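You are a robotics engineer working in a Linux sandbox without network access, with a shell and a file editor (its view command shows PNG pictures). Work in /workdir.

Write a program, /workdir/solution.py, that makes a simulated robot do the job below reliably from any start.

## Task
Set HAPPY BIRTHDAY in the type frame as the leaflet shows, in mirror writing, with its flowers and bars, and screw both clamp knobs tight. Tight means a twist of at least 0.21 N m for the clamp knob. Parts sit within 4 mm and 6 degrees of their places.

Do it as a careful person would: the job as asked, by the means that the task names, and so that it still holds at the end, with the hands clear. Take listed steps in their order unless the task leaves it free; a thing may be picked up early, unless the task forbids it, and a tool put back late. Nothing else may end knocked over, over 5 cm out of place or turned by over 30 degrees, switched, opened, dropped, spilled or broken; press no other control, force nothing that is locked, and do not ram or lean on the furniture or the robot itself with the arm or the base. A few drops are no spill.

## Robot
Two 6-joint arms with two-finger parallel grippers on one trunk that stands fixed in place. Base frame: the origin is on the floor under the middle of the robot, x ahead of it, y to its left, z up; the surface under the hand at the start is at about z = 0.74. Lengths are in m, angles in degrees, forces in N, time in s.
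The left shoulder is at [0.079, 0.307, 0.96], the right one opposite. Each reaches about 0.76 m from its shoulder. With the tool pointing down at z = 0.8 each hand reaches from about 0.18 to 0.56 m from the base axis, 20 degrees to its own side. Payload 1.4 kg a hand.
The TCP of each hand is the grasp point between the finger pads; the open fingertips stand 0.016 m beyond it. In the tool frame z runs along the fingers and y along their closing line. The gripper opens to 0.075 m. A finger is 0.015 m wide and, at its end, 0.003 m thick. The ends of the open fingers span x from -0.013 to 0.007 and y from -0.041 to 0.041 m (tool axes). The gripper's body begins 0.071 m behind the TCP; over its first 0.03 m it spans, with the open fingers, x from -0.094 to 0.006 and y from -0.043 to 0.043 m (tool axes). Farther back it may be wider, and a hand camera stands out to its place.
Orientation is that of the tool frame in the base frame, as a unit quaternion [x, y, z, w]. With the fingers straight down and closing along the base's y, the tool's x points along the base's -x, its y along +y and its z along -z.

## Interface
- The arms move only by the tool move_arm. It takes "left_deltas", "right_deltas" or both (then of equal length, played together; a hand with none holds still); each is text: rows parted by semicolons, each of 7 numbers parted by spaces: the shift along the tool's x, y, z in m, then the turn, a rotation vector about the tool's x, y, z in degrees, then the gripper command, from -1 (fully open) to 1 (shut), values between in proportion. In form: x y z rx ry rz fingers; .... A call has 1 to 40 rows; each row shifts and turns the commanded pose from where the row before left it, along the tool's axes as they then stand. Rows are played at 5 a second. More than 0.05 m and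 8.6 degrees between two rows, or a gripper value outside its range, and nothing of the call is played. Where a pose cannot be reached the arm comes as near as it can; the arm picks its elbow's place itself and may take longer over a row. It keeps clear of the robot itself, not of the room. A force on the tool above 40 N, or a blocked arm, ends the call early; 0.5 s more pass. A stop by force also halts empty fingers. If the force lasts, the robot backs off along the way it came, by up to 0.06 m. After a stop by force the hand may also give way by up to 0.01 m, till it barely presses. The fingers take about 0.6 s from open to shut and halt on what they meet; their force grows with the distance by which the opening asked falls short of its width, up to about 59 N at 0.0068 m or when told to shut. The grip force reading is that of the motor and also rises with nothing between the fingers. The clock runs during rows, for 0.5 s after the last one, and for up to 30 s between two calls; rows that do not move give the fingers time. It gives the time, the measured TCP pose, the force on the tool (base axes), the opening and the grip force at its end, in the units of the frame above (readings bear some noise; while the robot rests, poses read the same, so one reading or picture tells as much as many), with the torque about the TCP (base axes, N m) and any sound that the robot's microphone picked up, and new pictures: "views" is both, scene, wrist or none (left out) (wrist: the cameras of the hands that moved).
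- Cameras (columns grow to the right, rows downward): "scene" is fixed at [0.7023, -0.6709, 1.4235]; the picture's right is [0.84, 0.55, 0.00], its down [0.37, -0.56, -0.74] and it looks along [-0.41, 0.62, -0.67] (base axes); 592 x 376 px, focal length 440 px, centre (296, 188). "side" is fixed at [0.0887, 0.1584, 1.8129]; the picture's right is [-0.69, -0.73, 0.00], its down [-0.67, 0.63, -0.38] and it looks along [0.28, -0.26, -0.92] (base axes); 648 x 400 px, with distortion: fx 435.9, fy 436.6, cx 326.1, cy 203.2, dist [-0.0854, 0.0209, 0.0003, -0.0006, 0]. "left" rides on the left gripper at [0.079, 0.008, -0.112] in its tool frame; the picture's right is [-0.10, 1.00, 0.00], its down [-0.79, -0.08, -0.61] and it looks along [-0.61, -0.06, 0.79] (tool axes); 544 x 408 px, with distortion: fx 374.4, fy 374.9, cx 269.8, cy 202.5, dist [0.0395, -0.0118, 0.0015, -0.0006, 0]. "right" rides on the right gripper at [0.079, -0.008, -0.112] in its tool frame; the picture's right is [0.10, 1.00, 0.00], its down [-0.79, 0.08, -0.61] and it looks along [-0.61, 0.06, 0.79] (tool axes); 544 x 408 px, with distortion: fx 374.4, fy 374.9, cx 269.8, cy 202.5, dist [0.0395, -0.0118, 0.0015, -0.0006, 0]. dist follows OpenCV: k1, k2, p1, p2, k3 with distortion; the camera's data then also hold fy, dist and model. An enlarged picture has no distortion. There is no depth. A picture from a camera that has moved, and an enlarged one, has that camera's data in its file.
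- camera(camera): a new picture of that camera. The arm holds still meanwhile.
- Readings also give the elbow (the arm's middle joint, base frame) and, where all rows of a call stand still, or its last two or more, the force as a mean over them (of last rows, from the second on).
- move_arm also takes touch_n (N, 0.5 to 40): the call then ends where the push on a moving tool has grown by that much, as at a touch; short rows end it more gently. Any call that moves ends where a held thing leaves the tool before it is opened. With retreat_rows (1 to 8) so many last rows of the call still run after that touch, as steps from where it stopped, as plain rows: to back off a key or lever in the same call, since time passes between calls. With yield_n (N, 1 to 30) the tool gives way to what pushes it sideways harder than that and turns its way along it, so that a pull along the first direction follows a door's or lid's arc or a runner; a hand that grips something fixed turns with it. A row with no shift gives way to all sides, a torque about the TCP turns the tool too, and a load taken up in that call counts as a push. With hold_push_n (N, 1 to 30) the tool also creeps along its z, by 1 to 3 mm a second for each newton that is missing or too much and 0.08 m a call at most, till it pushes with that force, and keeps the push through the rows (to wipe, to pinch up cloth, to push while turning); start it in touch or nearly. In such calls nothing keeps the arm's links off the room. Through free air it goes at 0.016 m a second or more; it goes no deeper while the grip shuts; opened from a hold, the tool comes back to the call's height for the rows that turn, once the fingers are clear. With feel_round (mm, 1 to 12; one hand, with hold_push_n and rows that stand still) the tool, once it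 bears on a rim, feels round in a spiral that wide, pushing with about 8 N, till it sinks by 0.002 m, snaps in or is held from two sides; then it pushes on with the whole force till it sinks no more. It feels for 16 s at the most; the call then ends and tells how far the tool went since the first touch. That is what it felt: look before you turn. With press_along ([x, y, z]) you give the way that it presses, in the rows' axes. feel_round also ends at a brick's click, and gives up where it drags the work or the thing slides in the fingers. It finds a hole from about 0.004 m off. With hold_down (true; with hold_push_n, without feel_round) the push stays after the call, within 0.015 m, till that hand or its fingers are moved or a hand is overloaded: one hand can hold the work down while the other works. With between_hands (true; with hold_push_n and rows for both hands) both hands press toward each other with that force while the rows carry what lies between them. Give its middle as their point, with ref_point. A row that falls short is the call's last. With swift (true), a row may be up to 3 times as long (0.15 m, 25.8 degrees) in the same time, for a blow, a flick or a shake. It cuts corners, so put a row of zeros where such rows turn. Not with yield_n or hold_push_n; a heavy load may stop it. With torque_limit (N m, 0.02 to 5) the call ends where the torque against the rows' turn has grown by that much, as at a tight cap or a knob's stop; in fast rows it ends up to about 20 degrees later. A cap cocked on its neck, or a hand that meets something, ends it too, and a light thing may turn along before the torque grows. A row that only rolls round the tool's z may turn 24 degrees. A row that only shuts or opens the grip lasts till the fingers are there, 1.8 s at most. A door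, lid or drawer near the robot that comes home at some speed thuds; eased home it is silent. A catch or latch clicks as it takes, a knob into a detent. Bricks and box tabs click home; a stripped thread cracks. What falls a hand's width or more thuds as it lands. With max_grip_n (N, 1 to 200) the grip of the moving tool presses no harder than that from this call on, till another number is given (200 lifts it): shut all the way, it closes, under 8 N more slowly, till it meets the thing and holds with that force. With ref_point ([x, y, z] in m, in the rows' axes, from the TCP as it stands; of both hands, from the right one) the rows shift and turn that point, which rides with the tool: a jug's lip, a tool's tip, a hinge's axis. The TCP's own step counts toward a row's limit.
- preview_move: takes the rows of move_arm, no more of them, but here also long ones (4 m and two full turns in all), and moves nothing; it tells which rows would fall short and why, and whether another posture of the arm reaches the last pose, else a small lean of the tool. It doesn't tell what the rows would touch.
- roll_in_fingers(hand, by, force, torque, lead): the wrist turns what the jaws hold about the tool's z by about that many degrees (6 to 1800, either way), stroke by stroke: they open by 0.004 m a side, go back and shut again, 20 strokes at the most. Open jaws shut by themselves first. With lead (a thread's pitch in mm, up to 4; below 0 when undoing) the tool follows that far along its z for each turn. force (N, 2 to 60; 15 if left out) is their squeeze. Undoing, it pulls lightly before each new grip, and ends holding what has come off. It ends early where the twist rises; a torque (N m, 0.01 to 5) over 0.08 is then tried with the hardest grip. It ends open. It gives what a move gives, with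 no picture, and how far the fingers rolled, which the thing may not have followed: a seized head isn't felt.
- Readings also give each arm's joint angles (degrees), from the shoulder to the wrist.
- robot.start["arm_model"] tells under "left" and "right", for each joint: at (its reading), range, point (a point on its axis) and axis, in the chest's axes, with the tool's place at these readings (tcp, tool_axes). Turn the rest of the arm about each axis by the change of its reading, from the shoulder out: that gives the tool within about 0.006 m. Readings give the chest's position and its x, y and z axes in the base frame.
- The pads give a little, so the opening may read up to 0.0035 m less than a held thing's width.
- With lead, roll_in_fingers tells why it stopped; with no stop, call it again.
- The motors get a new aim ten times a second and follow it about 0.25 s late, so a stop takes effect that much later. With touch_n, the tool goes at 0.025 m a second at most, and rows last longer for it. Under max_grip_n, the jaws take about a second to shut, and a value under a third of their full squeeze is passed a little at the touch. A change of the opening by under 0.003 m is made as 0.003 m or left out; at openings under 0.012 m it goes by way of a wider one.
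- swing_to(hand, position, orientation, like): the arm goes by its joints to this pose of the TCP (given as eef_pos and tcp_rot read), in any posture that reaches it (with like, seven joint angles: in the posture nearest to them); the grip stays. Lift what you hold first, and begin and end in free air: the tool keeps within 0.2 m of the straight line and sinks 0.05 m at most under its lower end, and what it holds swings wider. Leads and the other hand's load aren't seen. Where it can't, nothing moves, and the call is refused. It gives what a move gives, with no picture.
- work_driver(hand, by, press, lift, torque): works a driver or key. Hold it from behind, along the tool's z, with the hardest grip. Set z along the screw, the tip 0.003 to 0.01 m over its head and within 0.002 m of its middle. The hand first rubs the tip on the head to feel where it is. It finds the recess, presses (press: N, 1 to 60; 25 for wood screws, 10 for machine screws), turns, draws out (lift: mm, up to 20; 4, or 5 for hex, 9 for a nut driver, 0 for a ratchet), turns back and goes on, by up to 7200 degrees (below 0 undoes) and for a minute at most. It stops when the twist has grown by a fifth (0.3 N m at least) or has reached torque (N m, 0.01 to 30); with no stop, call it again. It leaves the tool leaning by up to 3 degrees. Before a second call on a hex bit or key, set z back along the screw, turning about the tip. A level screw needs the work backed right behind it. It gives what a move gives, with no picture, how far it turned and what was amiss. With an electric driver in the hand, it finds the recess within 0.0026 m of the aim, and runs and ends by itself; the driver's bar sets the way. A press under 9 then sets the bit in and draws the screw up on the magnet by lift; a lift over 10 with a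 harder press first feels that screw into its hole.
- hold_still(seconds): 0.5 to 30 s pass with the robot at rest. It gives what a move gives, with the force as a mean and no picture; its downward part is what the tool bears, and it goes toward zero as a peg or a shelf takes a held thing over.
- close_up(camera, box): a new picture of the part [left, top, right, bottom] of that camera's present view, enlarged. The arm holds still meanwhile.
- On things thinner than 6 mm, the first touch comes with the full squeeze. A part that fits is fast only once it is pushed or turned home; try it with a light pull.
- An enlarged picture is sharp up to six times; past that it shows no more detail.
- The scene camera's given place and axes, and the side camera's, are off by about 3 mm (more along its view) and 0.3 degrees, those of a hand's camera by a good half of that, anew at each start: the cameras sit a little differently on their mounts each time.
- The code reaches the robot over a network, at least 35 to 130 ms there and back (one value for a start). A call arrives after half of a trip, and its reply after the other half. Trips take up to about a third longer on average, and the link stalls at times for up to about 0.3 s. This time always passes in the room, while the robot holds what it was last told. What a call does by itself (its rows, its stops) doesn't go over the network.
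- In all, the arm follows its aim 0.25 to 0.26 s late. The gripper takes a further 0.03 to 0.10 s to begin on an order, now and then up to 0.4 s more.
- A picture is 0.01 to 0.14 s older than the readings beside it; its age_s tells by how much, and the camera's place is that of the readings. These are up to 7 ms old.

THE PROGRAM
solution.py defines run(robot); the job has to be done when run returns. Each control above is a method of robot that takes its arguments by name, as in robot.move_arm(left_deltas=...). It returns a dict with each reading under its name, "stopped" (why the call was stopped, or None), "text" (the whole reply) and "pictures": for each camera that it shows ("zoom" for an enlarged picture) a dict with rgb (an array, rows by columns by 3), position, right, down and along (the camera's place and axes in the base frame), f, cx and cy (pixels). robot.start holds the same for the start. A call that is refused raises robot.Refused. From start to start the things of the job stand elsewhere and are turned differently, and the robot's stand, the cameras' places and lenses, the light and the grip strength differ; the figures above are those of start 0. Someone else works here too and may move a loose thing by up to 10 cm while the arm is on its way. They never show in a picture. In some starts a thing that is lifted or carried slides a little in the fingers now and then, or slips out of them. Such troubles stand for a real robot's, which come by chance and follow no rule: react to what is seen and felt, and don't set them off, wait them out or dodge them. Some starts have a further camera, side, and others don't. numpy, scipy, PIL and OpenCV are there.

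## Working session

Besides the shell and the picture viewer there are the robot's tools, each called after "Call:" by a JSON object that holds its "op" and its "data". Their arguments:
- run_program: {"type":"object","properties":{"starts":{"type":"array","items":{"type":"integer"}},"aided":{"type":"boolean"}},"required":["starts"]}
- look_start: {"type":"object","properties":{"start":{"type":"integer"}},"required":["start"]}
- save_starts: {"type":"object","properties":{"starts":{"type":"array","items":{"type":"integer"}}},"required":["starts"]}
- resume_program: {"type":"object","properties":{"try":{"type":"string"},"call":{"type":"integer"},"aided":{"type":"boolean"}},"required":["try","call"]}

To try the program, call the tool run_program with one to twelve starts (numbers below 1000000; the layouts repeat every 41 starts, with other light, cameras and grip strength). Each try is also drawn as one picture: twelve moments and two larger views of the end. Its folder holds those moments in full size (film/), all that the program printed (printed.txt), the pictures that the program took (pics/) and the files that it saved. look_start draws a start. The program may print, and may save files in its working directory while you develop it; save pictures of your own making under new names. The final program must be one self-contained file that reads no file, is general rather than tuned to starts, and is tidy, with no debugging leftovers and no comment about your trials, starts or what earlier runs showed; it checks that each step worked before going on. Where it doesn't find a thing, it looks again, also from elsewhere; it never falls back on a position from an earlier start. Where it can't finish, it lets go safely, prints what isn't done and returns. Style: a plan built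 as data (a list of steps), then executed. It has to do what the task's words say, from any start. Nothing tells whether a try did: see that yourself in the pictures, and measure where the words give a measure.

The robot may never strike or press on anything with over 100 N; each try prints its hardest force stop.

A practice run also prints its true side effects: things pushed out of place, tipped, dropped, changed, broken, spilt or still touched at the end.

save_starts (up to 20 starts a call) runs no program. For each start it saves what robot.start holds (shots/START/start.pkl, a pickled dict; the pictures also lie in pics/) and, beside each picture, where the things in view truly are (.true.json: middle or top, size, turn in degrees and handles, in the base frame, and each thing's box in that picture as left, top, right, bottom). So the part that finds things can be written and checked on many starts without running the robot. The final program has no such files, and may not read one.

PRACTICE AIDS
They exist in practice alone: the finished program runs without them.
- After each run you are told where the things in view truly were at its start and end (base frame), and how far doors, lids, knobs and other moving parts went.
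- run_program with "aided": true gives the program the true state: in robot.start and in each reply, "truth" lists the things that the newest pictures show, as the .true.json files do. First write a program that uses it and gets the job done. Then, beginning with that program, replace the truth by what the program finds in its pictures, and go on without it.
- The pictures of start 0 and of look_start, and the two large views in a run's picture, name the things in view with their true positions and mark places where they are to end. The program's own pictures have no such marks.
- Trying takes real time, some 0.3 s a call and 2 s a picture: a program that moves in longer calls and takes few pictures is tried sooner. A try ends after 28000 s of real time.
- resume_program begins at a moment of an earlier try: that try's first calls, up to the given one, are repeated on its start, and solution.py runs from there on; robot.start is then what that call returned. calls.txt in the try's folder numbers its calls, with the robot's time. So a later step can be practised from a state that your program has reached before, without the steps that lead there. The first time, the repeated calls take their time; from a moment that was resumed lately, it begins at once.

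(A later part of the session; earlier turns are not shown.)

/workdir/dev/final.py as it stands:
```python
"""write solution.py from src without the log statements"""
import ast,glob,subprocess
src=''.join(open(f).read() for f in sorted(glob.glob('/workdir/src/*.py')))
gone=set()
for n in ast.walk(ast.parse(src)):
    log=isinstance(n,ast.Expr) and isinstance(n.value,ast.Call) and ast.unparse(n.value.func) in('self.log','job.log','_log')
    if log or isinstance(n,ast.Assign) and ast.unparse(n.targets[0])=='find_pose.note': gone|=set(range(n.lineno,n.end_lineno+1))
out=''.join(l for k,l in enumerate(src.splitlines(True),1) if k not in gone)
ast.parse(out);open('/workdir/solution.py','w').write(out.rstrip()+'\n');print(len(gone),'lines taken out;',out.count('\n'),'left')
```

```bash
cd /workdir; cp solution.py tmp/solution_050_dev.py; python3 dev/final.py; sed -n 1,420p solution.py
```

```text
37 lines taken out; 2691 left
"""Set HAPPY BIRTHDAY in the type frame as the leaflet shows and screw both clamp knobs tight.

The job is a list of steps (PLAN, at the end of the file). Every picture feeds one filter that
holds the places of the things and the errors of the arms; every move is aimed through it.
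"""
import itertools
from collections import Counter
from contextlib import suppress
from dataclasses import dataclass

import cv2
import numpy as np
from scipy.spatial import ConvexHull, KDTree
from scipy.spatial.transform import Rotation

MM, DEG = 1e-3, np.pi / 180
X, Y, Z = np.eye(3)
TABLE = 0.74
WORK_AREA = np.array([[0.12, -0.65], [0.88, 0.70]])


# ---------------------------------------------------------------- poses

def unit(v):
    return v / np.maximum(np.linalg.norm(v, axis=-1, keepdims=True), 1e-15)


def rot(v):
    return cv2.Rodrigues(np.array(v, float))[0]


def rotvec(R):
    return Rotation.from_matrix(R).as_rotvec()


def skew(v):
    return np.array([[0, -v[2], v[1]], [v[2], 0, -v[0]], [-v[1], v[0], 0]])


def pose(R, p=(0, 0, 0)):
    T = np.eye(4)
    T[:3, :3], T[:3, 3] = R, p
    return T


def shift(p):
    return pose(np.eye(3), p)


def turn(v, about=np.zeros(3)):
    R = rot(v)
    return pose(R, about - R @ about)


def flat(x, y, yaw, z=TABLE):
    return pose(rot(yaw * Z), (x, y, z))


def inv(T):
    return pose(T[:3, :3].T, -T[:3, :3].T @ T[:3, 3])


def apply(T, points):
    return points @ T[:3, :3].T + T[:3, 3]


def nudge(T, d):
    """T shifted by d[:3] and turned by d[3:] about its own origin, in base axes."""
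    return pose(rot(d[3:]) @ T[:3, :3], T[:3, 3] + d[:3])


def offset(A, B):
    """The nudge that takes A to B."""
    return np.r_[B[:3, 3] - A[:3, 3], rotvec(B[:3, :3] @ A[:3, :3].T)]


def carry(d):
    """Matrix that takes a nudge over to a point d further on the same body."""
    A = np.eye(6)
    A[:3, 3:] = -skew(d)
    return A


def heading(T):
    return np.arctan2(T[1, 0] - T[0, 1], T[0, 0] + T[1, 1])


def spread(mm, degrees):
    return np.r_[np.ones(3) * mm * MM, np.ones(3) * degrees * DEG]


def grid(*axes):
    return np.stack(np.meshgrid(*axes, indexing='ij'), -1).reshape(-1, len(axes))


# ---------------------------------------------------------------- kinematics

SIDE = {'left': 1, 'right': -1}
LOW = np.array([-148, -88, 2, -88, 2, -118]) * DEG
HIGH = np.array([173, 118, 175, 88, 178, 118]) * DEG
UPPER_ARM, FOREARM, BEND = 0.264, np.hypot(0.245, 0.06), np.arctan2(0.06, 0.245)


def shoulder(hand):
    return np.array([0.06, 0.3 * SIDE[hand], 0.96])


def remoteness(points):
    """How far these points lie from the nearer shoulder, seen from above."""
    return np.min([np.linalg.norm((points - shoulder(hand))[..., :2], axis=-1) for hand in SIDE], 0)


def chain(hand, q):
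    """The tool's pose, and a point on each joint and its axis."""
    s = SIDE[hand]
    points = shoulder(hand) + [[0, 0, 0], [.02, 0, 0], [.02, 0, .264], [-.04, 0, .509], [-.04, 0, .583], [-.04, 0, .583]]
    axes = np.array([-s * Z, Y, Y, Y, -s * X, Y])
    tool = pose(np.array([X, s * Z, -s * Y]).T, points[5] + [0.044, -0.1663 * s, 0])
    M = np.eye(4)
    for j in range(6):
        step = turn(axes[j] * q[j], points[j])
        points[j], axes[j] = apply(M, points[j]), M[:3, :3] @ axes[j]
        M = M @ step
    return M @ tool, points, axes


def fk(hand, q):
    """The tool's pose for joint angles, or a stack of poses for a stack of them."""
    s, (azimuth, lift, elbow, wrist, swivel, roll) = SIDE[hand], np.moveaxis(q, -1, 0)[..., None]
    out, pitch = np.cos(azimuth) * X - s * np.sin(azimuth) * Y, lift + elbow + wrist

    def ray(angle):
        return np.sin(angle) * out + np.cos(angle) * Z

    z, zero = np.sin(swivel) * ray(pitch) - s * np.cos(swivel) * np.cross(Z, out), ray(pitch + np.pi / 2)
    x = np.cos(roll) * zero - s * np.sin(roll) * np.cross(z, zero)
    p = shoulder(hand) + 0.02 * out + UPPER_ARM * ray(lift) + FOREARM * ray(lift + elbow - BEND) + 0.074 * ray(pitch) + 0.044 * x + 0.1663 * z
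    T = np.zeros(z.shape[:-1] + (4, 4))
    T[..., :3, :], T[..., 3, 3] = np.stack([x, np.cross(z, x), z, p], -1), 1
    return T


def jacobian(hand, q):
    T, points, axes = chain(hand, q)
    return np.vstack([np.cross(axes, T[:3, 3] - points).T, axes.T])


def ik(hand, T):
    """Joint angles for a pose or a stack of poses; out of reach, the elbow comes out nearly straight."""
    s, x, z = SIDE[hand], T[..., :3, 0], T[..., :3, 2]
    wrist = T[..., :3, 3] - 0.044 * x - 0.1663 * z - shoulder(hand)
    azimuth = np.arctan2(wrist[..., 1], wrist[..., 0])
    out = np.stack([np.cos(azimuth), np.sin(azimuth), 0 * azimuth], -1)
    pitch = np.arctan2((z * out).sum(-1), z[..., 2]) % (2 * np.pi)
    swivel = np.arccos(np.clip(-s * np.cross(out, z)[..., 2], -1, 1))
    r = (wrist * out).sum(-1) - 0.02 - 0.074 * np.sin(pitch)
    h = wrist[..., 2] - 0.074 * np.cos(pitch)
    elbow = np.arccos(np.clip((r * r + h * h - UPPER_ARM ** 2 - FOREARM ** 2) / (2 * UPPER_ARM * FOREARM), -1, np.cos(8 * DEG)))
    lift = np.arctan2(r, h) - np.arctan2(FOREARM * np.sin(elbow), UPPER_ARM + FOREARM * np.cos(elbow))
    zero = np.cos(pitch)[..., None] * out - np.sin(pitch)[..., None] * Z
    roll = -s * np.arctan2((np.cross(zero, x) * z).sum(-1), (zero * x).sum(-1))
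    return np.stack([-s * azimuth, lift, elbow + BEND, pitch - lift - elbow - BEND, swivel, roll], -1)


def strain(q):
    """A cost that grows toward the joint limits and a straight elbow; infinite past them."""
    limit = np.minimum(q - LOW, HIGH - q).min(-1) / DEG
    elbow = (q[..., 2] - BEND) / DEG
    cost = (np.maximum(0, 14 - limit) / 7) ** 2 + (np.maximum(0, 65 - elbow) / 20) ** 2 + (np.maximum(0, 24 - elbow) / 4) ** 2
    return np.where((limit > 5) & (elbow > 16), cost, np.inf)


def weight_torques(hand, q, load):
    T, points, axes = chain(hand, q)
    centres = np.vstack([(points[1:4] + points[2:5]) / 2, apply(T, np.array([[-.044, 0, -.13], [-.03, 0, -.085], [0, 0, .02]]))])
    weights = np.array([11.8, 9.8, 4.4, 3.4, 5.9, load])
    return np.array([np.cross(Z, weights[max(j - 1, 0):] @ (centres[max(j - 1, 0):] - points[j])) @ axes[j] for j in range(6)])


def downward(p, yaw=0.0, lean=0.0):
    """A tool pose with the fingers down, turned by yaw, its tips swung away from its camera by lean."""
    return pose(rot(yaw * Z) @ rot(-lean * Y) @ np.diag([-1.0, 1, -1]), p)


# ---------------------------------------------------------------- shapes

WARM, INK, ANY, NONE = range(4)
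DEPTH, WOOD, RELIEF = 29.9 * MM, 20.4 * MM, 22.7 * MM
WIDTH = dict(zip('*HAPYBIRTDSEN', np.array([27, 22, 24, 19, 23, 20, 12, 21.4, 18, 21, 19.5, 18.5, 23.4]) * MM))
GLYPHS = {
    'H': '-9.7,-12.5 -3.5,-12.5 -3.5,-3.2 3.5,-3.2 3.5,-12.5 9.7,-12.5 9.7,12.5 3.5,12.5 3.5,3.3 -3.5,3.3 -3.5,12.5 -9.7,12.5',
    'A': '-10.8,-12.5 -4.4,-12.5 -3.5,-9.1 3.5,-9.1 4.4,-12.5 10.8,-12.5 3.7,12.5 -3.7,12.5|0,5.5 2.2,-3.3 -2.2,-3.3',
    'P': '-8.2,4 -7.5,-.5 -5.6,-3.2 -2.6,-4.4 2.1,-4.4 2.1,-12.5 8.2,-12.5 8.2,12.5 -2.6,12.5 -5.6,11.3 -7.5,8.6'
         '|2.1,6.6 2.1,1.4 -1,1.4 -2.1,4 -1,6.6',
    'Y': '-3,-12.5 3,-12.5 3,-2.6 10.1,12.5 3.6,12.5 0,4.4 -3.6,12.5 -10.1,12.5 -3,-2.6',
    'B': '-5.5,.6 -8,-2 -8.7,-5.5 -7.7,-9.9 -4.2,-12.5 8.7,-12.5 8.7,12.5 -3.6,12.5 -7.4,10 -8.3,6 -7.6,2.7'
         '|2.7,7 2.7,2.8 -1.4,2.8 -2.2,4.9 -1.4,7|2.7,-2.5 2.7,-6.6 -1.9,-6.6 -2.8,-4.5 -1.9,-2.5',
    'I': '-3.1,-12.5 3.1,-12.5 3.1,12.5 -3.1,12.5',
    'R': '-9.2,-12.5 -2.5,-12.5 .6,-3.6 3.1,-3.6 3.1,-12.5 9.2,-12.5 9.2,12.5 -3.2,12.5 -6.5,11 -8.5,7.6 -8.8,3.5 -7.6,-.1 -5.5,-2.7'
         '|3.1,6.4 3.1,2.3 -1.6,2.3 -2.7,4.3 -1.6,6.4',
    'T': '-2.6,-12.5 2.6,-12.5 2.6,6 7.7,6 7.7,12.5 -7.7,12.5 -7.7,6 -2.6,6',
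    'D': '-9.2,0 -8.6,-5 -6.8,-9.1 -3.7,-11.6 1,-12.5 9.2,-12.5 9.2,12.5 1,12.5 -3.7,11.6 -6.8,9.1 -8.6,5'
         '|3,6.5 3,-6.5 0,-6.4 -2.1,-4.7 -2.8,0 -2.1,4.7 0,6.4',
    'S': '0,12.5 -4,11.8 -7,9.5 -8.3,3.9 -3,3.9 -2,6.4 1,6.7 2.2,5 1,3.9 -5,1.6 -7.4,-1 -8.1,-5 -6.9,-9.5 -4,-11.8 0,-12.5 '
         '3.8,-11.8 6.8,-9.3 7.9,-4.4 2.6,-4.4 1.4,-6.9 -1.6,-6.9 -2.3,-5.1 -.8,-4 5,-2.1 7.7,.6 8.3,4.5 6.9,9.6 4,11.9',
    'E': '8,-12.5 8,12.5 -7.7,12.5 -7.7,6.4 2.2,6.4 2.2,3.1 -6.2,3.1 -6.2,-2.8 2.2,-2.8 2.2,-6.4 -8,-6.4 -8,-12.5',
    'N': '-10.3,-12.5 -4.4,-12.5 4.2,.5 4.2,-12.5 10.3,-12.5 10.3,12.5 4.4,12.5 -4.2,-.5 -4.2,12.5 -10.3,12.5',
}
TWO_WAYS = {'*', 'H', 'I', 'S', 'N', 'bar', 'clamp'}
LONG = ('bar', 'clamp')
BAR = np.array([162, 18, 15]) * MM
CLAMP, HANDLE = np.array([162, 23.5, 14.8]) * MM, np.array([23.7, 11.7, 14]) * MM
KNOB_RADIUS, KNOB_HEAD, KNOB_TOP, FLANGE_RADIUS, FLANGE_TOP = np.array([12.5, 12, 22.7, 13.9, 1.5]) * MM
INSIDE = np.array([74.4, 81.9]) * MM
BED, RAIL, RAIL_TOP, POST_TOP, STUD_TOP = np.array([5.7, 12.4, 15.2, 18.9, 31]) * MM
STUDS = np.array([[-55.2, -50], [-55.2, 50]]) * MM
LEAFLET, LEAFLET_LEAN = np.array([0.42, 0.297]), 30 * DEG


def rectangle(length, width, centre=(0, 0)):
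    return np.array([[-1, -1], [1, -1], [1, 1], [-1, 1]]) * [length / 2, width / 2] + centre


def circle(radius, centre=(0, 0), n=16):
    t = np.arange(n) * 2 * np.pi / n
    return np.c_[np.cos(t), np.sin(t)] * radius / np.cos(np.pi / n) + centre


def glyph(kind):
    """Outlines of a block's raised mirror letter, each with the ink on its left."""
    if kind == '*':
        petal = (circle(0.95, n=10) * [3.9, 2.25] + [7.7, 0]) * MM
        return [petal @ rot(k * np.pi / 4 * Z)[:2, :2] for k in range(8)]
    loops = [np.array([p.split(',') for p in text.split()], np.float32) for text in GLYPHS[kind].split('|')]
    return [p[::1 if (cv2.contourArea(p, True) > 0) == (k == 0) else -1].astype(float) * MM for k, p in enumerate(loops)]


def prism(outline, low, high):
    return np.array([[*p, z] for z in (low, high) for p in outline])


def prism_edges(outline, low, high, look, step):
    """Rows of: point, stride, the normals of both faces, and how it looks as an outline and as a crease."""
    rows, crease = [], NONE if look == INK else ANY
    ahead = np.roll(outline, -1, 0) - outline
    outward = unit(np.c_[ahead[:, 1], -ahead[:, 0], 0 * ahead[:, 0]])
    for i, (a, side, normal) in enumerate(zip(outline, ahead, outward)):
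        lines = [([*a, z], [*side, 0], up, crease) for z, up in ((low, -Z), (high, Z))]
        if look != INK:
            lines.append(([*a, low], (high - low) * Z, outward[i - 1], crease if len(outline) == 4 else NONE))
        for start, span, other, inner in lines:
            n = max(1, round(np.linalg.norm(span) / step))
            stride = np.array(span) / n
            rows += [[*(start + stride * (k + 0.5)), *stride, *other, *normal, look, inner] for k in range(n)]
    return np.array(rows)


class Solids:
    """Convex bodies, each as the planes of its faces."""

    def __init__(self, bodies):
        self.bodies = list(bodies)
        self.planes = np.vstack(self.bodies + [np.zeros((0, 4))])
        self.starts = np.cumsum([0] + [len(b) for b in self.bodies])[:-1]

    @staticmethod
    def around(*corner_sets):
        return Solids(np.unique(ConvexHull(c).equations.round(7), axis=0) for c in corner_sets)

    @staticmethod
    def join(many):
        return Solids(b for solids in many for b in solids.bodies)

    def at(self, T):
        M = inv(T)
        return Solids(b @ M for b in self.bodies)

    def gap(self, points):
        """How far each point is from the nearest body; below zero inside."""
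        if not self.bodies:
            return np.ones(len(points))
        return np.maximum.reduceat(points @ self.planes[:, :3].T + self.planes[:, 3], self.starts, 1).min(1)

    def hide(self, points, eye, grow):
        """Which points are hidden from the eye."""
        if not self.bodies:
            return np.zeros(len(points), bool)
        out = points @ self.planes[:, :3].T + self.planes[:, 3] - grow
        rate = (eye - points) @ self.planes[:, :3].T + 1e-12
        enter = np.maximum.reduceat(np.where(rate < 0, -out / rate, 0), self.starts, 1)
        leave = np.minimum.reduceat(np.where(rate > 0, -out / rate, 1), self.starts, 1)
        return (leave > np.maximum(enter, 0)).any(1)


INK_PIXEL = 0.15 * MM


class Shape:
    def __init__(self, prisms, look, step, letter=(), inner=()):
        self.hulls = [prism(*p) for p in (*prisms, *inner)]
        self.letter = [prism(loop, z, z)[:len(loop)] for z in (WOOD, RELIEF) for loop in letter]
        self.solids = Solids.around(*self.hulls)
        self.ink = cv2.fillPoly(np.zeros((256, 256), np.uint8), [np.int32(loop / INK_PIXEL + 128.5) for loop in letter], 1) if letter else None
        self.corners = np.vstack(self.hulls)
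        self.radius = np.linalg.norm(self.corners, axis=1).max()
        self.middle = (self.corners.min(0) + self.corners.max(0)) / 2
        self.edges = np.vstack([prism_edges(*p, look, step) for p in prisms] + [prism_edges(loop, WOOD, RELIEF, INK, step) for loop in letter])

    def inked(self, points):
        """Which of these points lie over or under the letter."""
        columns, rows = np.moveaxis(np.clip(points[..., :2] / INK_PIXEL + 128.5, 0, 255).astype(int), -1, 0)
        return self.ink[rows, columns] > 0


def frame_prisms():
    (x, y), r = INSIDE, RAIL
    parts = [(rectangle(2 * (x + r), 222.4 * MM), 0, BED)]
    for s, stud in zip((-1, 1), STUDS):
        parts += [(rectangle(r, 2 * (y + r), (s * (x + r / 2), 0)), BED, RAIL_TOP),
                  (rectangle(2 * x, r, (0, s * (y + r / 2))), BED, RAIL_TOP),
                  (circle(6.9 * MM, stud, 10), BED, POST_TOP), (circle(2.3 * MM, stud, 6), POST_TOP, STUD_TOP)]
    return parts


SHAPES = {kind: Shape([(rectangle(width, DEPTH), 0, WOOD)], WARM, 3 * MM, glyph(kind)) for kind, width in WIDTH.items()}
SHAPES['bar'] = Shape([(rectangle(*BAR[:2]), 0, BAR[2])], WARM, 4 * MM)
SHAPES['clamp'] = Shape([(rectangle(*CLAMP[:2]), 0, CLAMP[2]), (rectangle(*HANDLE[:2]), CLAMP[2], CLAMP[2] + HANDLE[2])], ANY, 4 * MM)
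SHAPES['knob'] = Shape([(circle(FLANGE_RADIUS), 0, FLANGE_TOP), (circle(KNOB_RADIUS), KNOB_HEAD, KNOB_TOP)], WARM, 4 * MM,
                       inner=[(circle(6.5 * MM, n=8), FLANGE_TOP, KNOB_HEAD)])
SHAPES['frame'] = Shape(frame_prisms(), ANY, 8 * MM)
EASEL = Solids.around(np.array([[x, y, z] for y in np.array([-1, 1]) * (LEAFLET[0] / 2 + 0.005) for x, z in
                                ((-0.003, 0), (0.15, 0), (0.15, 0.265))]))


def lying(kind, R):
    """The pose in which a thing, turned by R, touches a level floor, with its middle over the origin."""
    shape = SHAPES[kind]
    return pose(R, -(R @ shape.middle) * [1, 1, 0] - (np.vstack([shape.corners, *shape.letter]) @ R[2]).min() * Z)


def attitudes(kind):
    """The ways in which a thing can lie: how many quarter turns from upright, and the turn."""
    quarters = [0 * X, X, -X, 2 * X] + [Y, -Y] * (kind in WIDTH)
    return [(int(abs(q).sum()) % (2 if kind == 'bar' else 4), rot(q * np.pi / 2)) for q in quarters]


FINGERTIP = 0.016
FINGER = np.array([[x, y, z] for z, back, thick in ((FINGERTIP, -.004, .003), (-.006, -.026, .007), (-.05, -.07, .03))
                   for x in (back, .006) for y in (0, thick)])


def outline_points(corners, step):
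    """Points on the edges of a convex body."""
    faces = np.unique(ConvexHull(corners).equations.round(7), axis=0)
    on = (abs(corners @ faces[:, :3].T + faces[:, 3]) < 1e-6).astype(int)
    return np.unique(np.vstack([np.linspace(corners[a], corners[b], int(np.linalg.norm(corners[a] - corners[b]) / step) + 2)
                                for a, b in np.argwhere(np.triu(on @ on.T, 1) >= 2)]).round(5), axis=0)


FINGER_POINTS = np.vstack([outline_points(FINGER[:8], 5 * MM), outline_points(FINGER[4:], 15 * MM)])
PALM = prism(rectangle(0.1, 0.094, (-0.044, 0)), -0.12, -0.069)
CAMERA_POINTS = outline_points(prism(rectangle(0.028, 0.03, (0.084, 0)), -0.135, -0.102), 0.02)
HAND_POINTS = np.vstack([outline_points(PALM, 0.025), CAMERA_POINTS, np.linspace([0.025, 0, -0.12], [0.05, 0, -0.12], 2),
                         prism(circle(0.04, (-0.044, 0), 8), -0.2, -0.14)])


def hand_points(*openings):
    return np.vstack([HAND_POINTS] + [(FINGER_POINTS + Y * w / 2) * [1, s, 1] for w in openings for s in (-1, 1)])


STAND_EDGE, STAND_HEIGHTS = 0.14, (0.8, 0.85)
SHY_POINTS = np.vstack([np.linspace(*ends, 4) for s in (-1, 1) for ends in (
    ([0, .022 * s, .009], [0, .04 * s, -.057]), ([0, .04 * s, -.057], [-.085, .045 * s, -.059]), ([.088, .008 * s, -.126], [0, 0, -.144]))])


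def stand_gap(tools):
    """How much nearer to the robot's plate and shoulders the arm would go from each of these tool poses."""
    x, y, z = np.moveaxis(tools[..., :3, :3] @ SHY_POINTS.T + tools[..., :3, 3:], -2, 0)
    ahead, off = x - STAND_EDGE, np.maximum(STAND_HEIGHTS[0] - z, z - STAND_HEIGHTS[1])
    plate = np.hypot(np.maximum(ahead, 0), np.maximum(off, 0)) + np.minimum(np.maximum(ahead, off), 0)
    return np.minimum(plate, np.hypot(x - 0.06, abs(y) - 0.3) - 0.052).min(-1) - 0.034


def raised(tools, lift):
    """Tool poses lifted; near the robot's plate also drawn away from it, along the fingers' faces."""
    tools = shift(lift * Z) @ tools
    away = unit(np.cross(tools[..., :3, 1], Z) + 1e-9)
    away *= np.sign(away[..., :1])
    tools[..., :3, 3] += away * np.clip((0.025 - stand_gap(tools)) * away[..., 0] * 1.5, 0, min(0.8 * lift, 0.03))[..., None]
    return tools


def hand_camera(side):
    u, _, w = np.linalg.svd([[-.0972 * side, -.787, -.6095], [.9953, -.0768 * side, -.06 * side], [0, -.6125, .7905]])
    return pose(u @ w, [0.0789, 0.008 * side, -0.1125])


HAND_CAMERA = {hand: hand_camera(side) for hand, side in SIDE.items()}


# ---------------------------------------------------------------- pictures

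def camera_pose(picture):
    return pose(np.array([picture[axis] for axis in ('right', 'down', 'along')]).T, picture['position'])


class View:
    """A picture without distortion. T is the camera's pose; free marks the pixels that show the room."""

    def __init__(self, picture, hand):
        self.hand, self.rgb, self.f = hand, picture['rgb'], picture['f']
        self.centre = np.array([picture['cx'], picture['cy']]) - 0.5
        self.size = self.rgb.shape[1::-1]
        self.free = np.ones(self.rgb.shape[:2], np.uint8)
        if picture.get('dist') is not None:
            square = np.array([[self.f, 0, self.centre[0]], [0, self.f, self.centre[1]], [0, 0, 1]])
            lens = square.copy()
            lens[1, 1] = picture['fy']
            maps = cv2.initUndistortRectifyMap(lens, np.array(picture['dist'], float), None, square, self.size, cv2.CV_32FC1)
            self.rgb = cv2.remap(self.rgb, *maps, cv2.INTER_CUBIC, borderMode=cv2.BORDER_REPLICATE)
```

```bash
cd /workdir; sed -n 420,880p solution.py
```

```text
            self.rgb = cv2.remap(self.rgb, *maps, cv2.INTER_CUBIC, borderMode=cv2.BORDER_REPLICATE)
            self.free = cv2.remap(self.free, *maps, cv2.INTER_NEAREST)
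        self.T = self.colour = self.tone = self.things = None

    @property
    def eye(self):
        return self.T[:3, 3]

    def balance(self, grey):
        """Express the colours in terms of the table's."""
        self.colour = cv2.GaussianBlur(self.rgb.astype(np.float32), (0, 0), 0.7) / np.float32(grey)
        self.tone = cv2.transform(self.colour, np.float32([[1, 0, -1], [1 / 3, 1 / 3, 1 / 3]]))

    def pixels(self, points):
        c = apply(inv(self.T), points)
        return self.centre + self.f * c[..., :2] / np.maximum(c[..., 2:], 1e-3)

    def on_plane(self, pixels, z):
        rays = np.c_[(pixels - self.centre) / self.f, np.ones(len(pixels))] @ self.T[:3, :3].T
        return self.eye + rays * ((z - self.eye[2]) / np.minimum(rays[:, 2], -1e-3))[:, None]

    @staticmethod
    def sample(image, pixels):
        n = pixels.size // 2
        maps = np.resize(np.clip(pixels, -9, 3e4).astype(np.float32), (n // 256 + 1, 256, 2))
        return cv2.remap(image, maps, None, cv2.INTER_LINEAR).reshape(maps.size // 2, -1)[:n].reshape(pixels.shape[:-1] + image.shape[2:])

    def shows(self, points):
        return self.sample(self.free, self.pixels(points)) > 0

    def detail(self, points):
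        """Pixels to the millimetre on a level surface at these points, in the worse direction."""
        sight = self.eye - points
        return self.f * MM * sight[..., 2] / (sight ** 2).sum(-1)

    def cover(self, corners):
        cv2.fillConvexPoly(self.free, cv2.convexHull(np.clip(self.pixels(corners), -1e4, 1e4).astype(np.int32)), 0)

    def from_above(self, z, step, least_detail):
        """The plane at height z as a map (rows along x): its points, their colours, and where it is seen."""
        coarse = grid(*[np.arange(a, b, 0.01) for a, b in WORK_AREA.T], [z])
        coarse = coarse[self.shows(coarse) & (self.detail(coarse) > least_detail)]
        if len(coarse) < 4:
            return None
        xs, ys = [np.arange(a - 0.02, b + 0.02, step) for a, b in zip(coarse.min(0)[:2], coarse.max(0))]
        points = grid(xs, ys, [z]).reshape(len(xs), len(ys), 3)
        pixels = self.pixels(points)
        blur = 0.4 * step / MM * np.median(self.detail(coarse))
        return points, self.sample(cv2.GaussianBlur(self.colour, (0, 0), blur), pixels), self.sample(self.free, pixels) > 0


@dataclass
class Fit:
    """A pose found from edges. For a small nudge d its cost is d.info.d - 2 pull.d.

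    shown is the share of the edges, or of the letter's, that lay in view, and share that of these which were found;
    telling is the same for the edges that tell most: a block's letter, or those across a bar.
    amiss is the share of those across a bar that were not found about as bold as its other edges.
    """
    T: np.ndarray
    info: np.ndarray
    pull: np.ndarray
    shown: float
    share: float
    telling: float
    amiss: float
    count: int


LEGIBLE = np.sin(35 * DEG)


def lost_in_ink(shape, E, sight):
    """Which edge points of a block are hidden by its raised letter, or lie on that and are not seen against bare wood."""
    heights = np.linspace(WOOD, RELIEF, 6)[:-1, None, None]
    points = E[:, :3] + 0.4 * MM * E[:, 9:12] * (E[:, 12:13] == INK)
    rays = points + sight * (heights - points[:, 2:]) / np.maximum(sight[:, 2:], 0.02)
    on_wood = (abs(rays[0, :, :2]) < shape.corners.max(0)[:2]).all(1)
    return shape.inked(rays).any(0) | (~on_wood & (E[:, 12] == INK))


def seen_edges(view, shape, T, others, held=False):
    """The shape's edge points that the view shows (points, strides, outward directions, looks), and their share."""
    E, eye = shape.edges, apply(inv(T), view.eye)
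    sight = unit(eye - E[:, :3])
    a, b = (sight * E[:, 6:9]).sum(1), (sight * E[:, 9:12]).sum(1)
    near = np.minimum(a, b)
    look = np.where(near <= 0, E[:, 12], np.where(near > 0.15, E[:, 13], NONE))
    if shape.letter:
        look[(look == INK) & (unit(eye - shape.middle)[2] < LEGIBLE) & (not held)] = NONE
        look[lost_in_ink(shape, E, sight)] = NONE
    keep = np.flatnonzero((np.maximum(a, b) > 0) & (look != NONE))
    keep = keep[~shape.solids.hide(E[keep, :3], eye, -0.2 * MM)]
    points = apply(T, E[keep, :3])
    shown = view.shows(points) & ~others.hide(points, view.eye, 1.5 * MM)
    share, keep = max(shown.mean(), shown[look[keep] == INK].sum() / max((look[keep] == INK).sum(), 12)), keep[shown]
    return E[keep, :3], E[keep, 3:6], E[keep, 6:9] + E[keep, 9:12], look[keep], share


def edge_profiles(view, edges, T, reach):
    """Edge strength across each edge point, the edges' normals, and pixels moved for a nudge of T."""
    R = T[:3, :3]
    arms, strides, outward, look = edges[0] @ R.T, edges[1] @ R.T, edges[2] @ R.T, edges[3][:, None]
    points = arms + T[:3, 3]
    at = view.pixels(points)
    along = view.pixels(points + strides / 2) - view.pixels(points - strides / 2)
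    normal = unit(along[:, ::-1] * [1, -1] + 1e-9)
    normal *= np.where(((view.pixels(points + 1e-4 * outward) - at) * normal).sum(1) < 0, -1, 1)[:, None]
    lanes = at[:, None] + np.array([-.3, -.1, .1, .3])[:, None] * along[:, None]
    spots = lanes[:, :, None] + np.arange(-reach - 1, reach + 2)[:, None] * normal[:, None, None]
    tone, free = view.sample(view.tone, spots).mean(1), view.sample(view.free, spots).min(1)
    warm, light = np.moveaxis(tone[:, 2:] - tone[:, :-2], -1, 0)
    strength = np.where(look == WARM, -3 * warm, np.where(look == INK, light, np.hypot(light, 2 * warm)))
    strength = np.maximum(strength, 0) / np.maximum(tone[..., 1].mean(1, keepdims=True), 0.15) * free[:, 2:] * free[:, :-2]
    c = apply(inv(view.T), points)
    rate = (view.f / c[:, 2:] * np.c_[normal, -(normal * c[:, :2]).sum(1) / c[:, 2]]) @ view.T[:3, :3].T
    return strength, normal, np.c_[rate, np.cross(arms, rate)]


def nearest_peaks(strength, expected, width):
    reach = strength.shape[1] // 2
    a, b, c = strength[:, :-2], strength[:, 1:-1], strength[:, 2:]
    places = np.arange(1 - reach, reach) + 0.5 * (a - c) / np.minimum(a - 2 * b + c, -1e-6)
    trust = ((b >= c) & (b > a) & (a > 0) & (c > 0)) * b / (b + 0.12) * np.exp(-0.5 * ((places - expected[:, None]) / width) ** 2)
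    best = np.arange(len(strength)), trust.argmax(1)
    return np.where(trust[best] > 0, places[best], 0), trust[best]


def fit_edges(view, shape, T, doubt, play, others, held=False):
    """Slide a shape onto the picture's edges from T, whose covariance is doubt, seeking as far as play."""
    stiffness, moved = np.linalg.inv(doubt), np.zeros(6)
    first = int(np.clip(2 + play * view.f / np.linalg.norm(apply(T, shape.middle) - view.eye), 5, 24))
    for reach, widths in ((first, (first / 4 + 1, 3, 2)), (6, (2, 1.5)), (4, (1.5, 1.2))):
        edges = seen_edges(view, shape, T, others, held)
        if len(edges[0]) < 12:
            return None
        strength, normal, J = edge_profiles(view, edges, T, reach)
        expected = np.zeros(len(J))
        if not moved.any():
            slides = grid(*[np.arange(1 - reach, reach)] * 2)
            slides = slides[np.hypot(*slides.T) < reach]
            hits = (strength / (strength + 0.12))[np.arange(len(J)), np.rint(slides @ normal.T).astype(int) + reach]
            expected = normal @ slides[(hits.mean(1) - 0.05 * (slides ** 2).sum(1) / reach ** 2).argmax()]
        for width in widths:
            found, trust = nearest_peaks(strength, expected, width)
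            info = J.T @ (J * trust[:, None]) / 2
            d = np.linalg.solve(info + stiffness, J.T @ (trust * found) / 2 - stiffness @ moved)
            expected = J @ d
        T, moved = nudge(T, d), moved + d
    good = (trust > 0.2) & (abs(found - expected) < 1.2)
    ink = edges[3] == INK
    share = min(part.mean() for part in (good, good[ink], good[~ink]) if len(part) >= 12)
    across = abs(unit(edges[1])[:, 0]) < 0.5
    bold = trust > np.maximum(0.7 * np.median(trust), 0.58 * (edges[3] == WARM))
    telling, ends = good[ink if shape.letter else across], (good & bold)[across]
    return Fit(T, info, J.T @ (trust * (found - expected)) / 2, edges[4], share, telling.sum() / max(len(telling), 20),
               1 - ends.mean() if len(ends) >= 4 else np.nan, good.sum())


def crossings(points, sights):
    """Where the sight lines through these points cross; the first axis runs over the views."""
    weights = np.eye(3) - 0.99 * sights[..., None] * sights[..., None, :]
    return np.linalg.solve(weights.sum(0), (weights @ points[..., None]).sum(0))[..., 0]


def seek_ends(view, shape, fit, doubt, others, farthest):
    """Where the fit of a long thing misses the ends that are in view: a better one farther along its length, if there is one."""
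    if fit is None or not fit.amiss > 0.6 or fit.share < 0.4:
        return None
    along = np.r_[3 * MM * fit.T[:3, 0], 0, 0, 0]
    fits = [fit_edges(view, shape, fit.T @ shift(x * X), doubt + np.outer(along, along), 3 * MM, others)
            for x in np.arange(-farthest, farthest + MM, 6 * MM)]
    return max((f for f in fits if f is not None and f.amiss < 0.35 and f.share > fit.share), key=lambda f: f.count, default=None)


# ---------------------------------------------------------------- finding things in a picture

CELL, PATCH, TURNS = 1.25 * MM, 32, 36


def glyph_templates():
    """For each letter and turn: the ink's pattern and the block's top, as flat pictures."""
    patterns, tops = [], []
    for kind, k in itertools.product(WIDTH, range(TURNS)):
        R, pair = rot(2 * np.pi * k / TURNS * Z)[:2, :2], []
        for loops in (glyph(kind), [rectangle(WIDTH[kind], DEPTH)]):
            fine = np.zeros((4 * PATCH, 4 * PATCH), np.float32)
            cv2.fillPoly(fine, [np.rint((p @ R.T)[:, ::-1] / CELL * 4 + 2 * PATCH - 0.5).astype(np.int32) for p in loops], 1)
            pair.append(cv2.GaussianBlur(cv2.resize(fine, (PATCH, PATCH), interpolation=cv2.INTER_AREA), (0, 0), 0.5).ravel())
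        ink, top = pair
        pattern = top * ((ink * top).sum() / top.sum() - ink)
        patterns.append(pattern / np.sqrt((pattern ** 2 / np.maximum(top, 1e-6)).sum()))
        tops.append(top)
    return np.array(patterns).T, np.array(tops).T


PATTERNS, TOPS = glyph_templates()


def summits(image, level, apart):
    best = cv2.dilate(image, np.ones((apart, apart), np.uint8))
    cells = np.argwhere((image == best) & (image > level))
    return cells[np.argsort(-image[tuple(cells.T)])][:40]


def tints(colour):
    """Brightness, and how much of the colour is redness and yellowness."""
    red, green, blue = np.moveaxis(colour, -1, 0)
    light = (red + green + blue) / 3
    return light, (red - green) / (light + 0.1), (green - blue) / (light + 0.1)


def find_small_things(view, wanted):
    """Guesses at blocks and knobs: for each spot, a list of (score, kind, pose), best first."""
    above = view.from_above(TABLE + WOOD + 1.5 * MM, CELL, 0.45)
    if above is None:
        return []
    points, colour, seen = above
    light, red, yellow = tints(colour)
    ink = cv2.GaussianBlur(np.clip(np.minimum(red - yellow, red), 0, 0.25) * seen * (light < 1.1), (0, 0), 5)
    brass = cv2.GaussianBlur(np.clip(yellow - 0.3, 0, 0.3) * seen, (0, 0), 6)
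    guesses = []
    for cell in summits(brass, 0.12, 21):
        x, y, _ = view.on_plane(view.pixels(points[tuple(cell)][None]), TABLE + 0.6 * KNOB_TOP)[0]
        if wanted(points[tuple(cell)]):
            guesses.append([(0.75, 'knob', flat(x, y, 0))])
    slack = 5
    padded = np.pad(np.log(colour[..., 1] + 0.1), PATCH // 2 + slack, 'edge')
    for i, j in summits(ink, 0.03, 13):
        if not wanted(points[i, j]):
            continue
        window = padded[i:i + PATCH + 2 * slack, j:j + PATCH + 2 * slack]
        patches = np.lib.stride_tricks.sliding_window_view(window, (PATCH, PATCH)).reshape(-1, PATCH ** 2)
        scatter = patches ** 2 @ TOPS - (patches @ TOPS) ** 2 / TOPS.sum(0)
        scores = (patches @ PATTERNS / np.sqrt(scatter + 0.01 * TOPS.sum(0))).T.reshape(len(WIDTH), TURNS, 2 * slack + 1, -1)
        options = []
        for kind, table in zip(WIDTH, scores):
            k, a, b = np.unravel_index(table.argmax(), table.shape)
            x, y = points[i, j, :2] + (np.array([a, b]) - slack - 0.5) * CELL
            options.append((table.max(), kind, flat(x, y, 2 * np.pi * k / TURNS)))
        guesses.append(sorted(options, key=lambda option: -option[0])[:3])
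    return sorted(guesses, key=lambda options: -options[0][0])


def read_letter(view, T):
    """How well each letter, as it stands and turned round, matches the top of a block at T; the relief's sides count as ink."""
    cell, reach, slack = 0.5 * MM, 36, 4

    def draw(layers):
        fine = np.zeros((4 * reach + 2,) * 2, np.float32)
        for loops in layers:
            cv2.fillPoly(fine, [np.rint(8 * (p[:, ::-1] / cell + reach) + 2).astype(np.int32) for p in loops], 1, shift=2)
        return cv2.resize(fine, None, fx=0.5, fy=0.5, interpolation=cv2.INTER_AREA)

    def sharpened(image):
        return image - 0.7 * cv2.GaussianBlur(image, (0, 0), 5)

    line = np.arange(-reach - slack, reach + slack + 1) * cell
    colour = view.sample(view.colour, view.pixels(apply(T, grid(line, line, [RELIEF])))).reshape(len(line), -1, 3)
    shade = sharpened(np.log(colour[..., 1] + 0.1) + 2 * np.clip(tints(colour)[2], -0.02, 0.17))
    eye = apply(inv(T), view.eye)
    slant, blur, scores = eye[:2] * (RELIEF - WOOD) / (eye[2] - WOOD), np.hypot(0.5, 1.6 / view.detail(T[:3, 3])), {}
    for kind, way in [(kind, way) for kind in WIDTH for way in (1, -1)[:2 - (kind in TWO_WAYS)]]:
        ink = draw([[way * loop + share * slant for loop in glyph(kind)] for share in np.linspace(0, 1, 4)])
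        top = draw([[rectangle(WIDTH[kind], DEPTH, slant)]]) > 0.9
        pattern = -sharpened(cv2.GaussianBlur(ink, (0, 0), blur))
        scores[kind, way] = cv2.matchTemplate(shade, pattern, cv2.TM_CCOEFF_NORMED, mask=top.astype(np.uint8)).max()
    return scores


def find_rectangles(view, z, outlines, turns, warm, wanted):
    """Poses at which rectangles of these sizes about one centre best match the edges at height z."""
    step = 2 * MM
    above = view.from_above(TABLE + z, step, 0.4)
    if above is None:
        return []
    points, colour, seen = above
    light, red, yellow = tints(colour)
    image = 2 * red if warm else np.dstack([np.log(light + 0.1), 2 * (red + yellow)])
    seen = cv2.erode((seen & wanted(points.reshape(-1, 3)).reshape(seen.shape)).astype(np.uint8), np.ones((3, 3)))
    slopes = [(cv2.Sobel(image, -1, 1 - axis, axis, scale=0.25).T * seen.T).T for axis in (1, 0)]
    n, peaks = int(np.hypot(*seen.shape)), []
    for yaw in turns:
        R = rot(yaw * Z)[:2, :2]
        origin = np.array(seen.shape) / 2 - R @ [n / 2, n / 2]
        warp = np.c_[R[::-1, ::-1], origin[::-1]]
        score = 0
        for axis in (0, 1):
            across = cv2.warpAffine(slopes[0] * np.float32(R[0, axis]) + slopes[1] * np.float32(R[1, axis]), warp, (n, n),
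                                    flags=cv2.INTER_LINEAR | cv2.WARP_INVERSE_MAP)
            across = cv2.blur(across, (7, 1) if axis == 0 else (1, 7))
            for size, sign in itertools.product(outlines, (-1, 1)):
                edge = np.maximum(sign * across, 0) if warm else np.hypot(across[..., 0], across[..., 1])
                span = round(size[1 - axis] / step) | 1
                side = cv2.blur(edge / (edge + 0.1), (span, 1) if axis == 0 else (1, span))
                score = score + np.roll(np.sqrt(size[1 - axis] * (side + 1e-3)), sign * round(size[axis] / 2 / step), axis)
        for cell in summits(score.astype(np.float32), 0.6 * score.max(), 25)[:6]:
            peaks.append((score[tuple(cell)], flat(*(points[0, 0, :2] + (R @ cell + origin) * step), yaw)))
    kept = []
    for _, T in sorted(peaks, key=lambda peak: -peak[0]):
        if len(kept) < 8 and all(np.linalg.norm(T[:3, 3] - K[:3, 3]) > 0.02 for K in kept):
            kept.append(T)
    return kept


def find_leaflet(view, frame):
    """The match and pose of the leaflet's foot, sought behind the frame by its pattern of drawings."""
    spots = grid(np.arange(8, 420, 14), np.arange(36, 297, 14))
    shade = np.zeros(len(spots))
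    panels = [(18 + 100 * c, 52 + 88 * r, 102 + 100 * c, 114 + 88 * r, 0.5) for r, c in itertools.product(range(3), range(4))][:9]
    for left, top, right, bottom, dark in panels + [(15, 44, 104, 107, 1), (132, 212, 237, 288, 1), (290, 218, 373, 286, 1)]:
        shade[((spots > (left, top)) & (spots < (right, bottom))).all(1)] = dark
    up = LEAFLET[1] - spots[:, 1] * MM
    sheet = np.c_[up * np.sin(LEAFLET_LEAN), LEAFLET[0] / 2 - spots[:, 0] * MM, 0.006 + up * np.cos(LEAFLET_LEAN)]
    light = cv2.GaussianBlur(view.tone[..., 1], (0, 0), 5 * MM * view.f / np.linalg.norm(view.eye - frame[:3, 3]))
    best = (0.0, flat(frame[0, 3] + 0.22, frame[1, 3], 0))
    for scale in (1, 0.25):
        centre = best[1]
        slides = grid(np.arange(-8, 9) * 0.01 * scale, np.arange(-12, 13) * 0.012 * scale, [0])
        for yaw in np.arange(-6, 7) * 2.5 * DEG * scale:
            T = nudge(centre, np.r_[0, 0, 0, yaw * Z])
            pixels = view.pixels(apply(T, sheet) + slides[:, None])
            seen = view.sample(view.free, pixels).astype(np.float32)
            a, b = [seen * (v - ((seen * v).sum(1) / (seen.sum(1) + 1))[:, None]) for v in (view.sample(light, pixels), -shade)]
            match = (a * b).sum(1) / np.sqrt((a * a).sum(1) * (b * b).sum(1) + 1e-6) * seen.mean(1) ** 0.3
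            if match.max() > best[0]:
                best = (match.max(), shift(slides[match.argmax()]) @ T)
    return best


# ---------------------------------------------------------------- finding a thing that lies anyhow

BARE, IRON, STEEL, MAPLE, INKED, CHERRY, BRASS = range(7)
MATERIAL = {'frame': IRON, 'clamp': STEEL, 'bar': CHERRY, 'knob': BRASS, **dict.fromkeys(WIDTH, MAPLE)}
# For each material: the means and scatters of its log brightness, redness and yellowness.
COLOURS = np.float32([[0, 0, 0, .22, .012, .015], [-.55, .03, -.03, .45, .02, .035], [-.1, .04, 0, .35, .025, .05],
                      [-.35, .18, .2, .35, .035, .045], [-1, .28, 0, .3, .06, .055], [-.65, .41, .21, .3, .06, .045],
                      [-.65, .31, .54, .45, .08, .1]])


def sketch(view, kind, T):
    """The materials that a thing at T shows: a patch of the picture, and the slices where it lies."""
    shape = SHAPES[kind]
    groups = shape.hulls + shape.letter
    pixels = np.clip(view.pixels(apply(T, np.vstack(groups))), -3e3, 3e3)
    low, high = [np.clip(p, 0, view.size).astype(int) for p in (pixels.min(0), pixels.max(0) + 2)]
    patch = np.zeros((high - low)[::-1], np.uint8)
    groups = np.split(np.rint(4 * (pixels - low)).astype(np.int32), np.cumsum([len(g) for g in groups])[:-1])
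    n, half = len(shape.hulls), len(shape.letter) // 2
    layers = [([cv2.convexHull(g)], MATERIAL[kind]) for g in groups[:n]] + [(groups[n:n + half], INKED), (groups[n + half:], INKED)]
    for loops, material in layers[::1 if (view.eye - T[:3, 3]) @ T[:3, 2] > WOOD else -1]:
        if loops and patch.size:
            cv2.fillPoly(patch, loops, material, shift=2)
    return patch, (slice(low[1], high[1]), slice(low[0], high[0]))


class Witness:
    """A view, and for each pixel and material, how much better that explains its colour than the known things do."""

    def __init__(self, view, things, easel):
        self.view, self.room = view, Solids.join(thing.solids for thing in things)
        light, red, yellow = tints(view.colour)
        misfit = (((np.dstack([np.log(light + 0.05), red, yellow])[:, :, None] - COLOURS[:, :3]) / COLOURS[:, 3:]) ** 2).sum(-1)
        odds = (1 + misfit / 5) ** -4 / COLOURS[:, 3:].prod(1)
        self.chance = odds / odds.sum(-1, keepdims=True)
        expected = np.zeros(light.shape, np.uint8)
        for thing in sorted(things, key=lambda t: (t.kind != 'frame', -np.linalg.norm(t.middle - view.eye))):
            patch, where = sketch(view, thing.kind, thing.T)
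            expected[where] = np.where(patch > 0, patch, expected[where])
        self.expected = expected[..., None] == np.arange(len(COLOURS))
        self.easel = easel

    def signs(self, kind, points):
        """How much of the picture round each point has the thing's colours with nothing known to account for them; nan if unseen."""
        view, materials = self.view, [MATERIAL[kind]] + [INKED] * (kind in WIDTH)
        near = cv2.dilate(self.expected[..., materials].astype(np.uint8), np.ones((5, 5))).reshape(*view.free.shape, -1)
        odd = cv2.GaussianBlur((self.chance[..., materials] * (1 - near)).sum(-1) * view.free, (0, 0), 5 * MM * view.f / (view.eye[2] - TABLE))
        beyond = view.on_plane(view.pixels(points), TABLE)
        shown = view.shows(points) & (view.detail(points) > 0.5) & ~self.easel.hide(beyond, view.eye, 0.008)
        return np.where(shown, view.sample(odd, view.pixels(points)), np.nan)

    def gains(self, centre, radius):
        """What each material would gain at each pixel, per unit of area, for a thing of this size about centre."""
        view = self.view
        pixels = grid(*[np.arange(0, n, 2) for n in view.size[::-1]])[:, ::-1]
        points = view.on_plane(pixels, centre[2] + 4 * MM)
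        clear = np.linalg.norm(points - centre, axis=1) < 2 * radius + 0.04
        clear[clear] = ~self.room.hide(points[clear], view.eye, -MM) & ~self.easel.hide(points[clear], view.eye, 0)
        clear = cv2.resize(clear.reshape(-1, view.size[0] // 2).astype(np.uint8), view.size) * view.free
        gains = (self.chance - (self.chance * self.expected).sum(-1, keepdims=True)) * clear[..., None] * (np.arange(len(COLOURS)) != BARE)
        return cv2.GaussianBlur(np.float32(gains * (np.linalg.norm(view.eye - centre) / view.f) ** 2), (0, 0), 0.8)


def climb(score, T, middle, steps):
    """Nudge a pose about its middle by ever smaller steps while that raises its score."""
    best = score(T)
    for size in (1, 0.5, 0.25, 0.12):
        before = -np.inf
        while best > before:
            before = best
            for step in [*steps, *-steps]:
                trial = nudge(T @ shift(middle), size * step) @ shift(-middle)
                best, T = max((best, T), (score(trial), trial), key=lambda entry: entry[0])
    return best, T


def check_edges(witnesses, kind, T, freedom):
    """Slide a pose onto the edges in all the views; return the share of the edges that were found, and the pose."""
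    shape, shares = SHAPES[kind], [0]
    for play in (7, 4, 2):
        doubt = spread(play / 2, play / 2 * MM / shape.radius / DEG) * np.maximum(freedom, 0.5 / play)
        fits = [fit_edges(w.view, shape, T, np.diag(doubt ** 2), play * MM, w.room) for w in witnesses]
        fits = [fit for fit in fits if fit is not None and fit.shown > 0.3]
        if fits:
            info = sum(fit.info * fit.share for fit in fits) + np.diag(np.maximum(doubt * freedom, 1e-6) ** -2)
            T = nudge(T, np.linalg.solve(info, sum(fit.info @ offset(T, fit.T) * fit.share for fit in fits)))
            shares = [fit.share for fit in fits]
    return sum(shares) / max(len(shares), 3), T


def inkiness(witnesses, kind, T):
    """How clearly the views show ink on the face of a block at T and bare wood on its foot, from -1 to 1."""
    sign, middle = 0, grid(np.linspace(-0.3, 0.3, 7) * WIDTH[kind], np.linspace(-0.3, 0.3, 7) * DEPTH, [0])
    for w, (z, side) in itertools.product(witnesses, ((WOOD, 1), (0, -1))):
        points = apply(T, middle + z * Z)
        slant = side * unit(w.view.eye - points.mean(0)) @ T[:3, 2]
        if slant > 0.14 and (w.view.shows(points) & ~w.room.hide(points, w.view.eye, 0)).all():
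            yellow = np.percentile(tints(w.view.sample(w.view.colour, w.view.pixels(points)))[2], 25)
            sign += side * np.clip((0.11 - yellow) / 0.06, -1, 1) * min(1, slant / 0.4)
    return np.clip(sign, -1, 1)


def find_pose(witnesses, kind, centre, floor):
    """The pose near centre that best explains the views and whether the thing lies flat on the floor in it; None if none does."""
    shape, room = SHAPES[kind], witnesses[-1].room
    room = Solids(body for body in room.bodies if (body @ [*centre, 1]).max() < 2 * shape.radius + 0.02)
    gains, rim = [w.gains(centre, shape.radius) for w in witnesses], np.vstack([shape.edges[::5, :3], shape.middle])

    def score(T):
        points = apply(T, rim)
        sunk = max(0, -room.gap(points).min() - MM, TABLE - points[:, 2].min())
        patches = [(gain, *sketch(w.view, kind, T)) for w, gain in zip(witnesses, gains)]
        return np.mean([np.take_along_axis(gain[where], patch[..., None], 2).sum() for gain, patch, where in patches]) - 3 * sunk ** 2

    def climbed(poses, n, freedom):
        """The n best of these poses, each moved to where it is better still."""
        steps = np.diag(spread(4, min(14, 6 * MM / shape.radius / DEG)))[freedom > 0]
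        return [climb(score, T, shape.middle, np.vstack([steps, *[[*T[:3, 0] * 0.02, 0, 0, 0]] * (kind in LONG)]))[1]
                for T in sorted(poses, key=score, reverse=True)[:n]]

    sliding, free, yaws = np.array([1, 1, 0, 0, 0, 1]), np.ones(6), np.arange(0, 360, 8 if kind in LONG else 20) * DEG
    poses = [T for _, R in attitudes(kind) for T in climbed([flat(*centre[:2], yaw, floor) @ lying(kind, R) for yaw in yaws], 3, sliding)]
    options = [(*check_edges(witnesses, kind, T, sliding), True) for T in poses]
    if room.gap(centre[None])[0] < shape.radius + 5 * MM:
        poses = climbed([pose(R, centre - R @ shape.middle) for R in Rotation.random(600, random_state=0).as_matrix()], 8, free) + climbed(poses, 3, free)
        best = max(poses, key=score) @ shift(shape.middle)
        poses += climbed([best @ pose(R) @ shift(-shape.middle) for R in Rotation.create_group('O').as_matrix()], 5, free)
        options += [(*check_edges(witnesses, kind, T, free), False) for T in poses]
    options = [(score(T), share, T, lies_flat) for share, T, lies_flat in options if lies_flat or room.gap(apply(T, rim)).min() < 4 * MM]
    most = max(max(option[0] for option in options), 1e-4)
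    options = [(share + 0.3 * gain / most + 0.05 * lies_flat + (0.2 * inkiness(witnesses, kind, T) if kind in WIDTH else 0), T, lies_flat)
```

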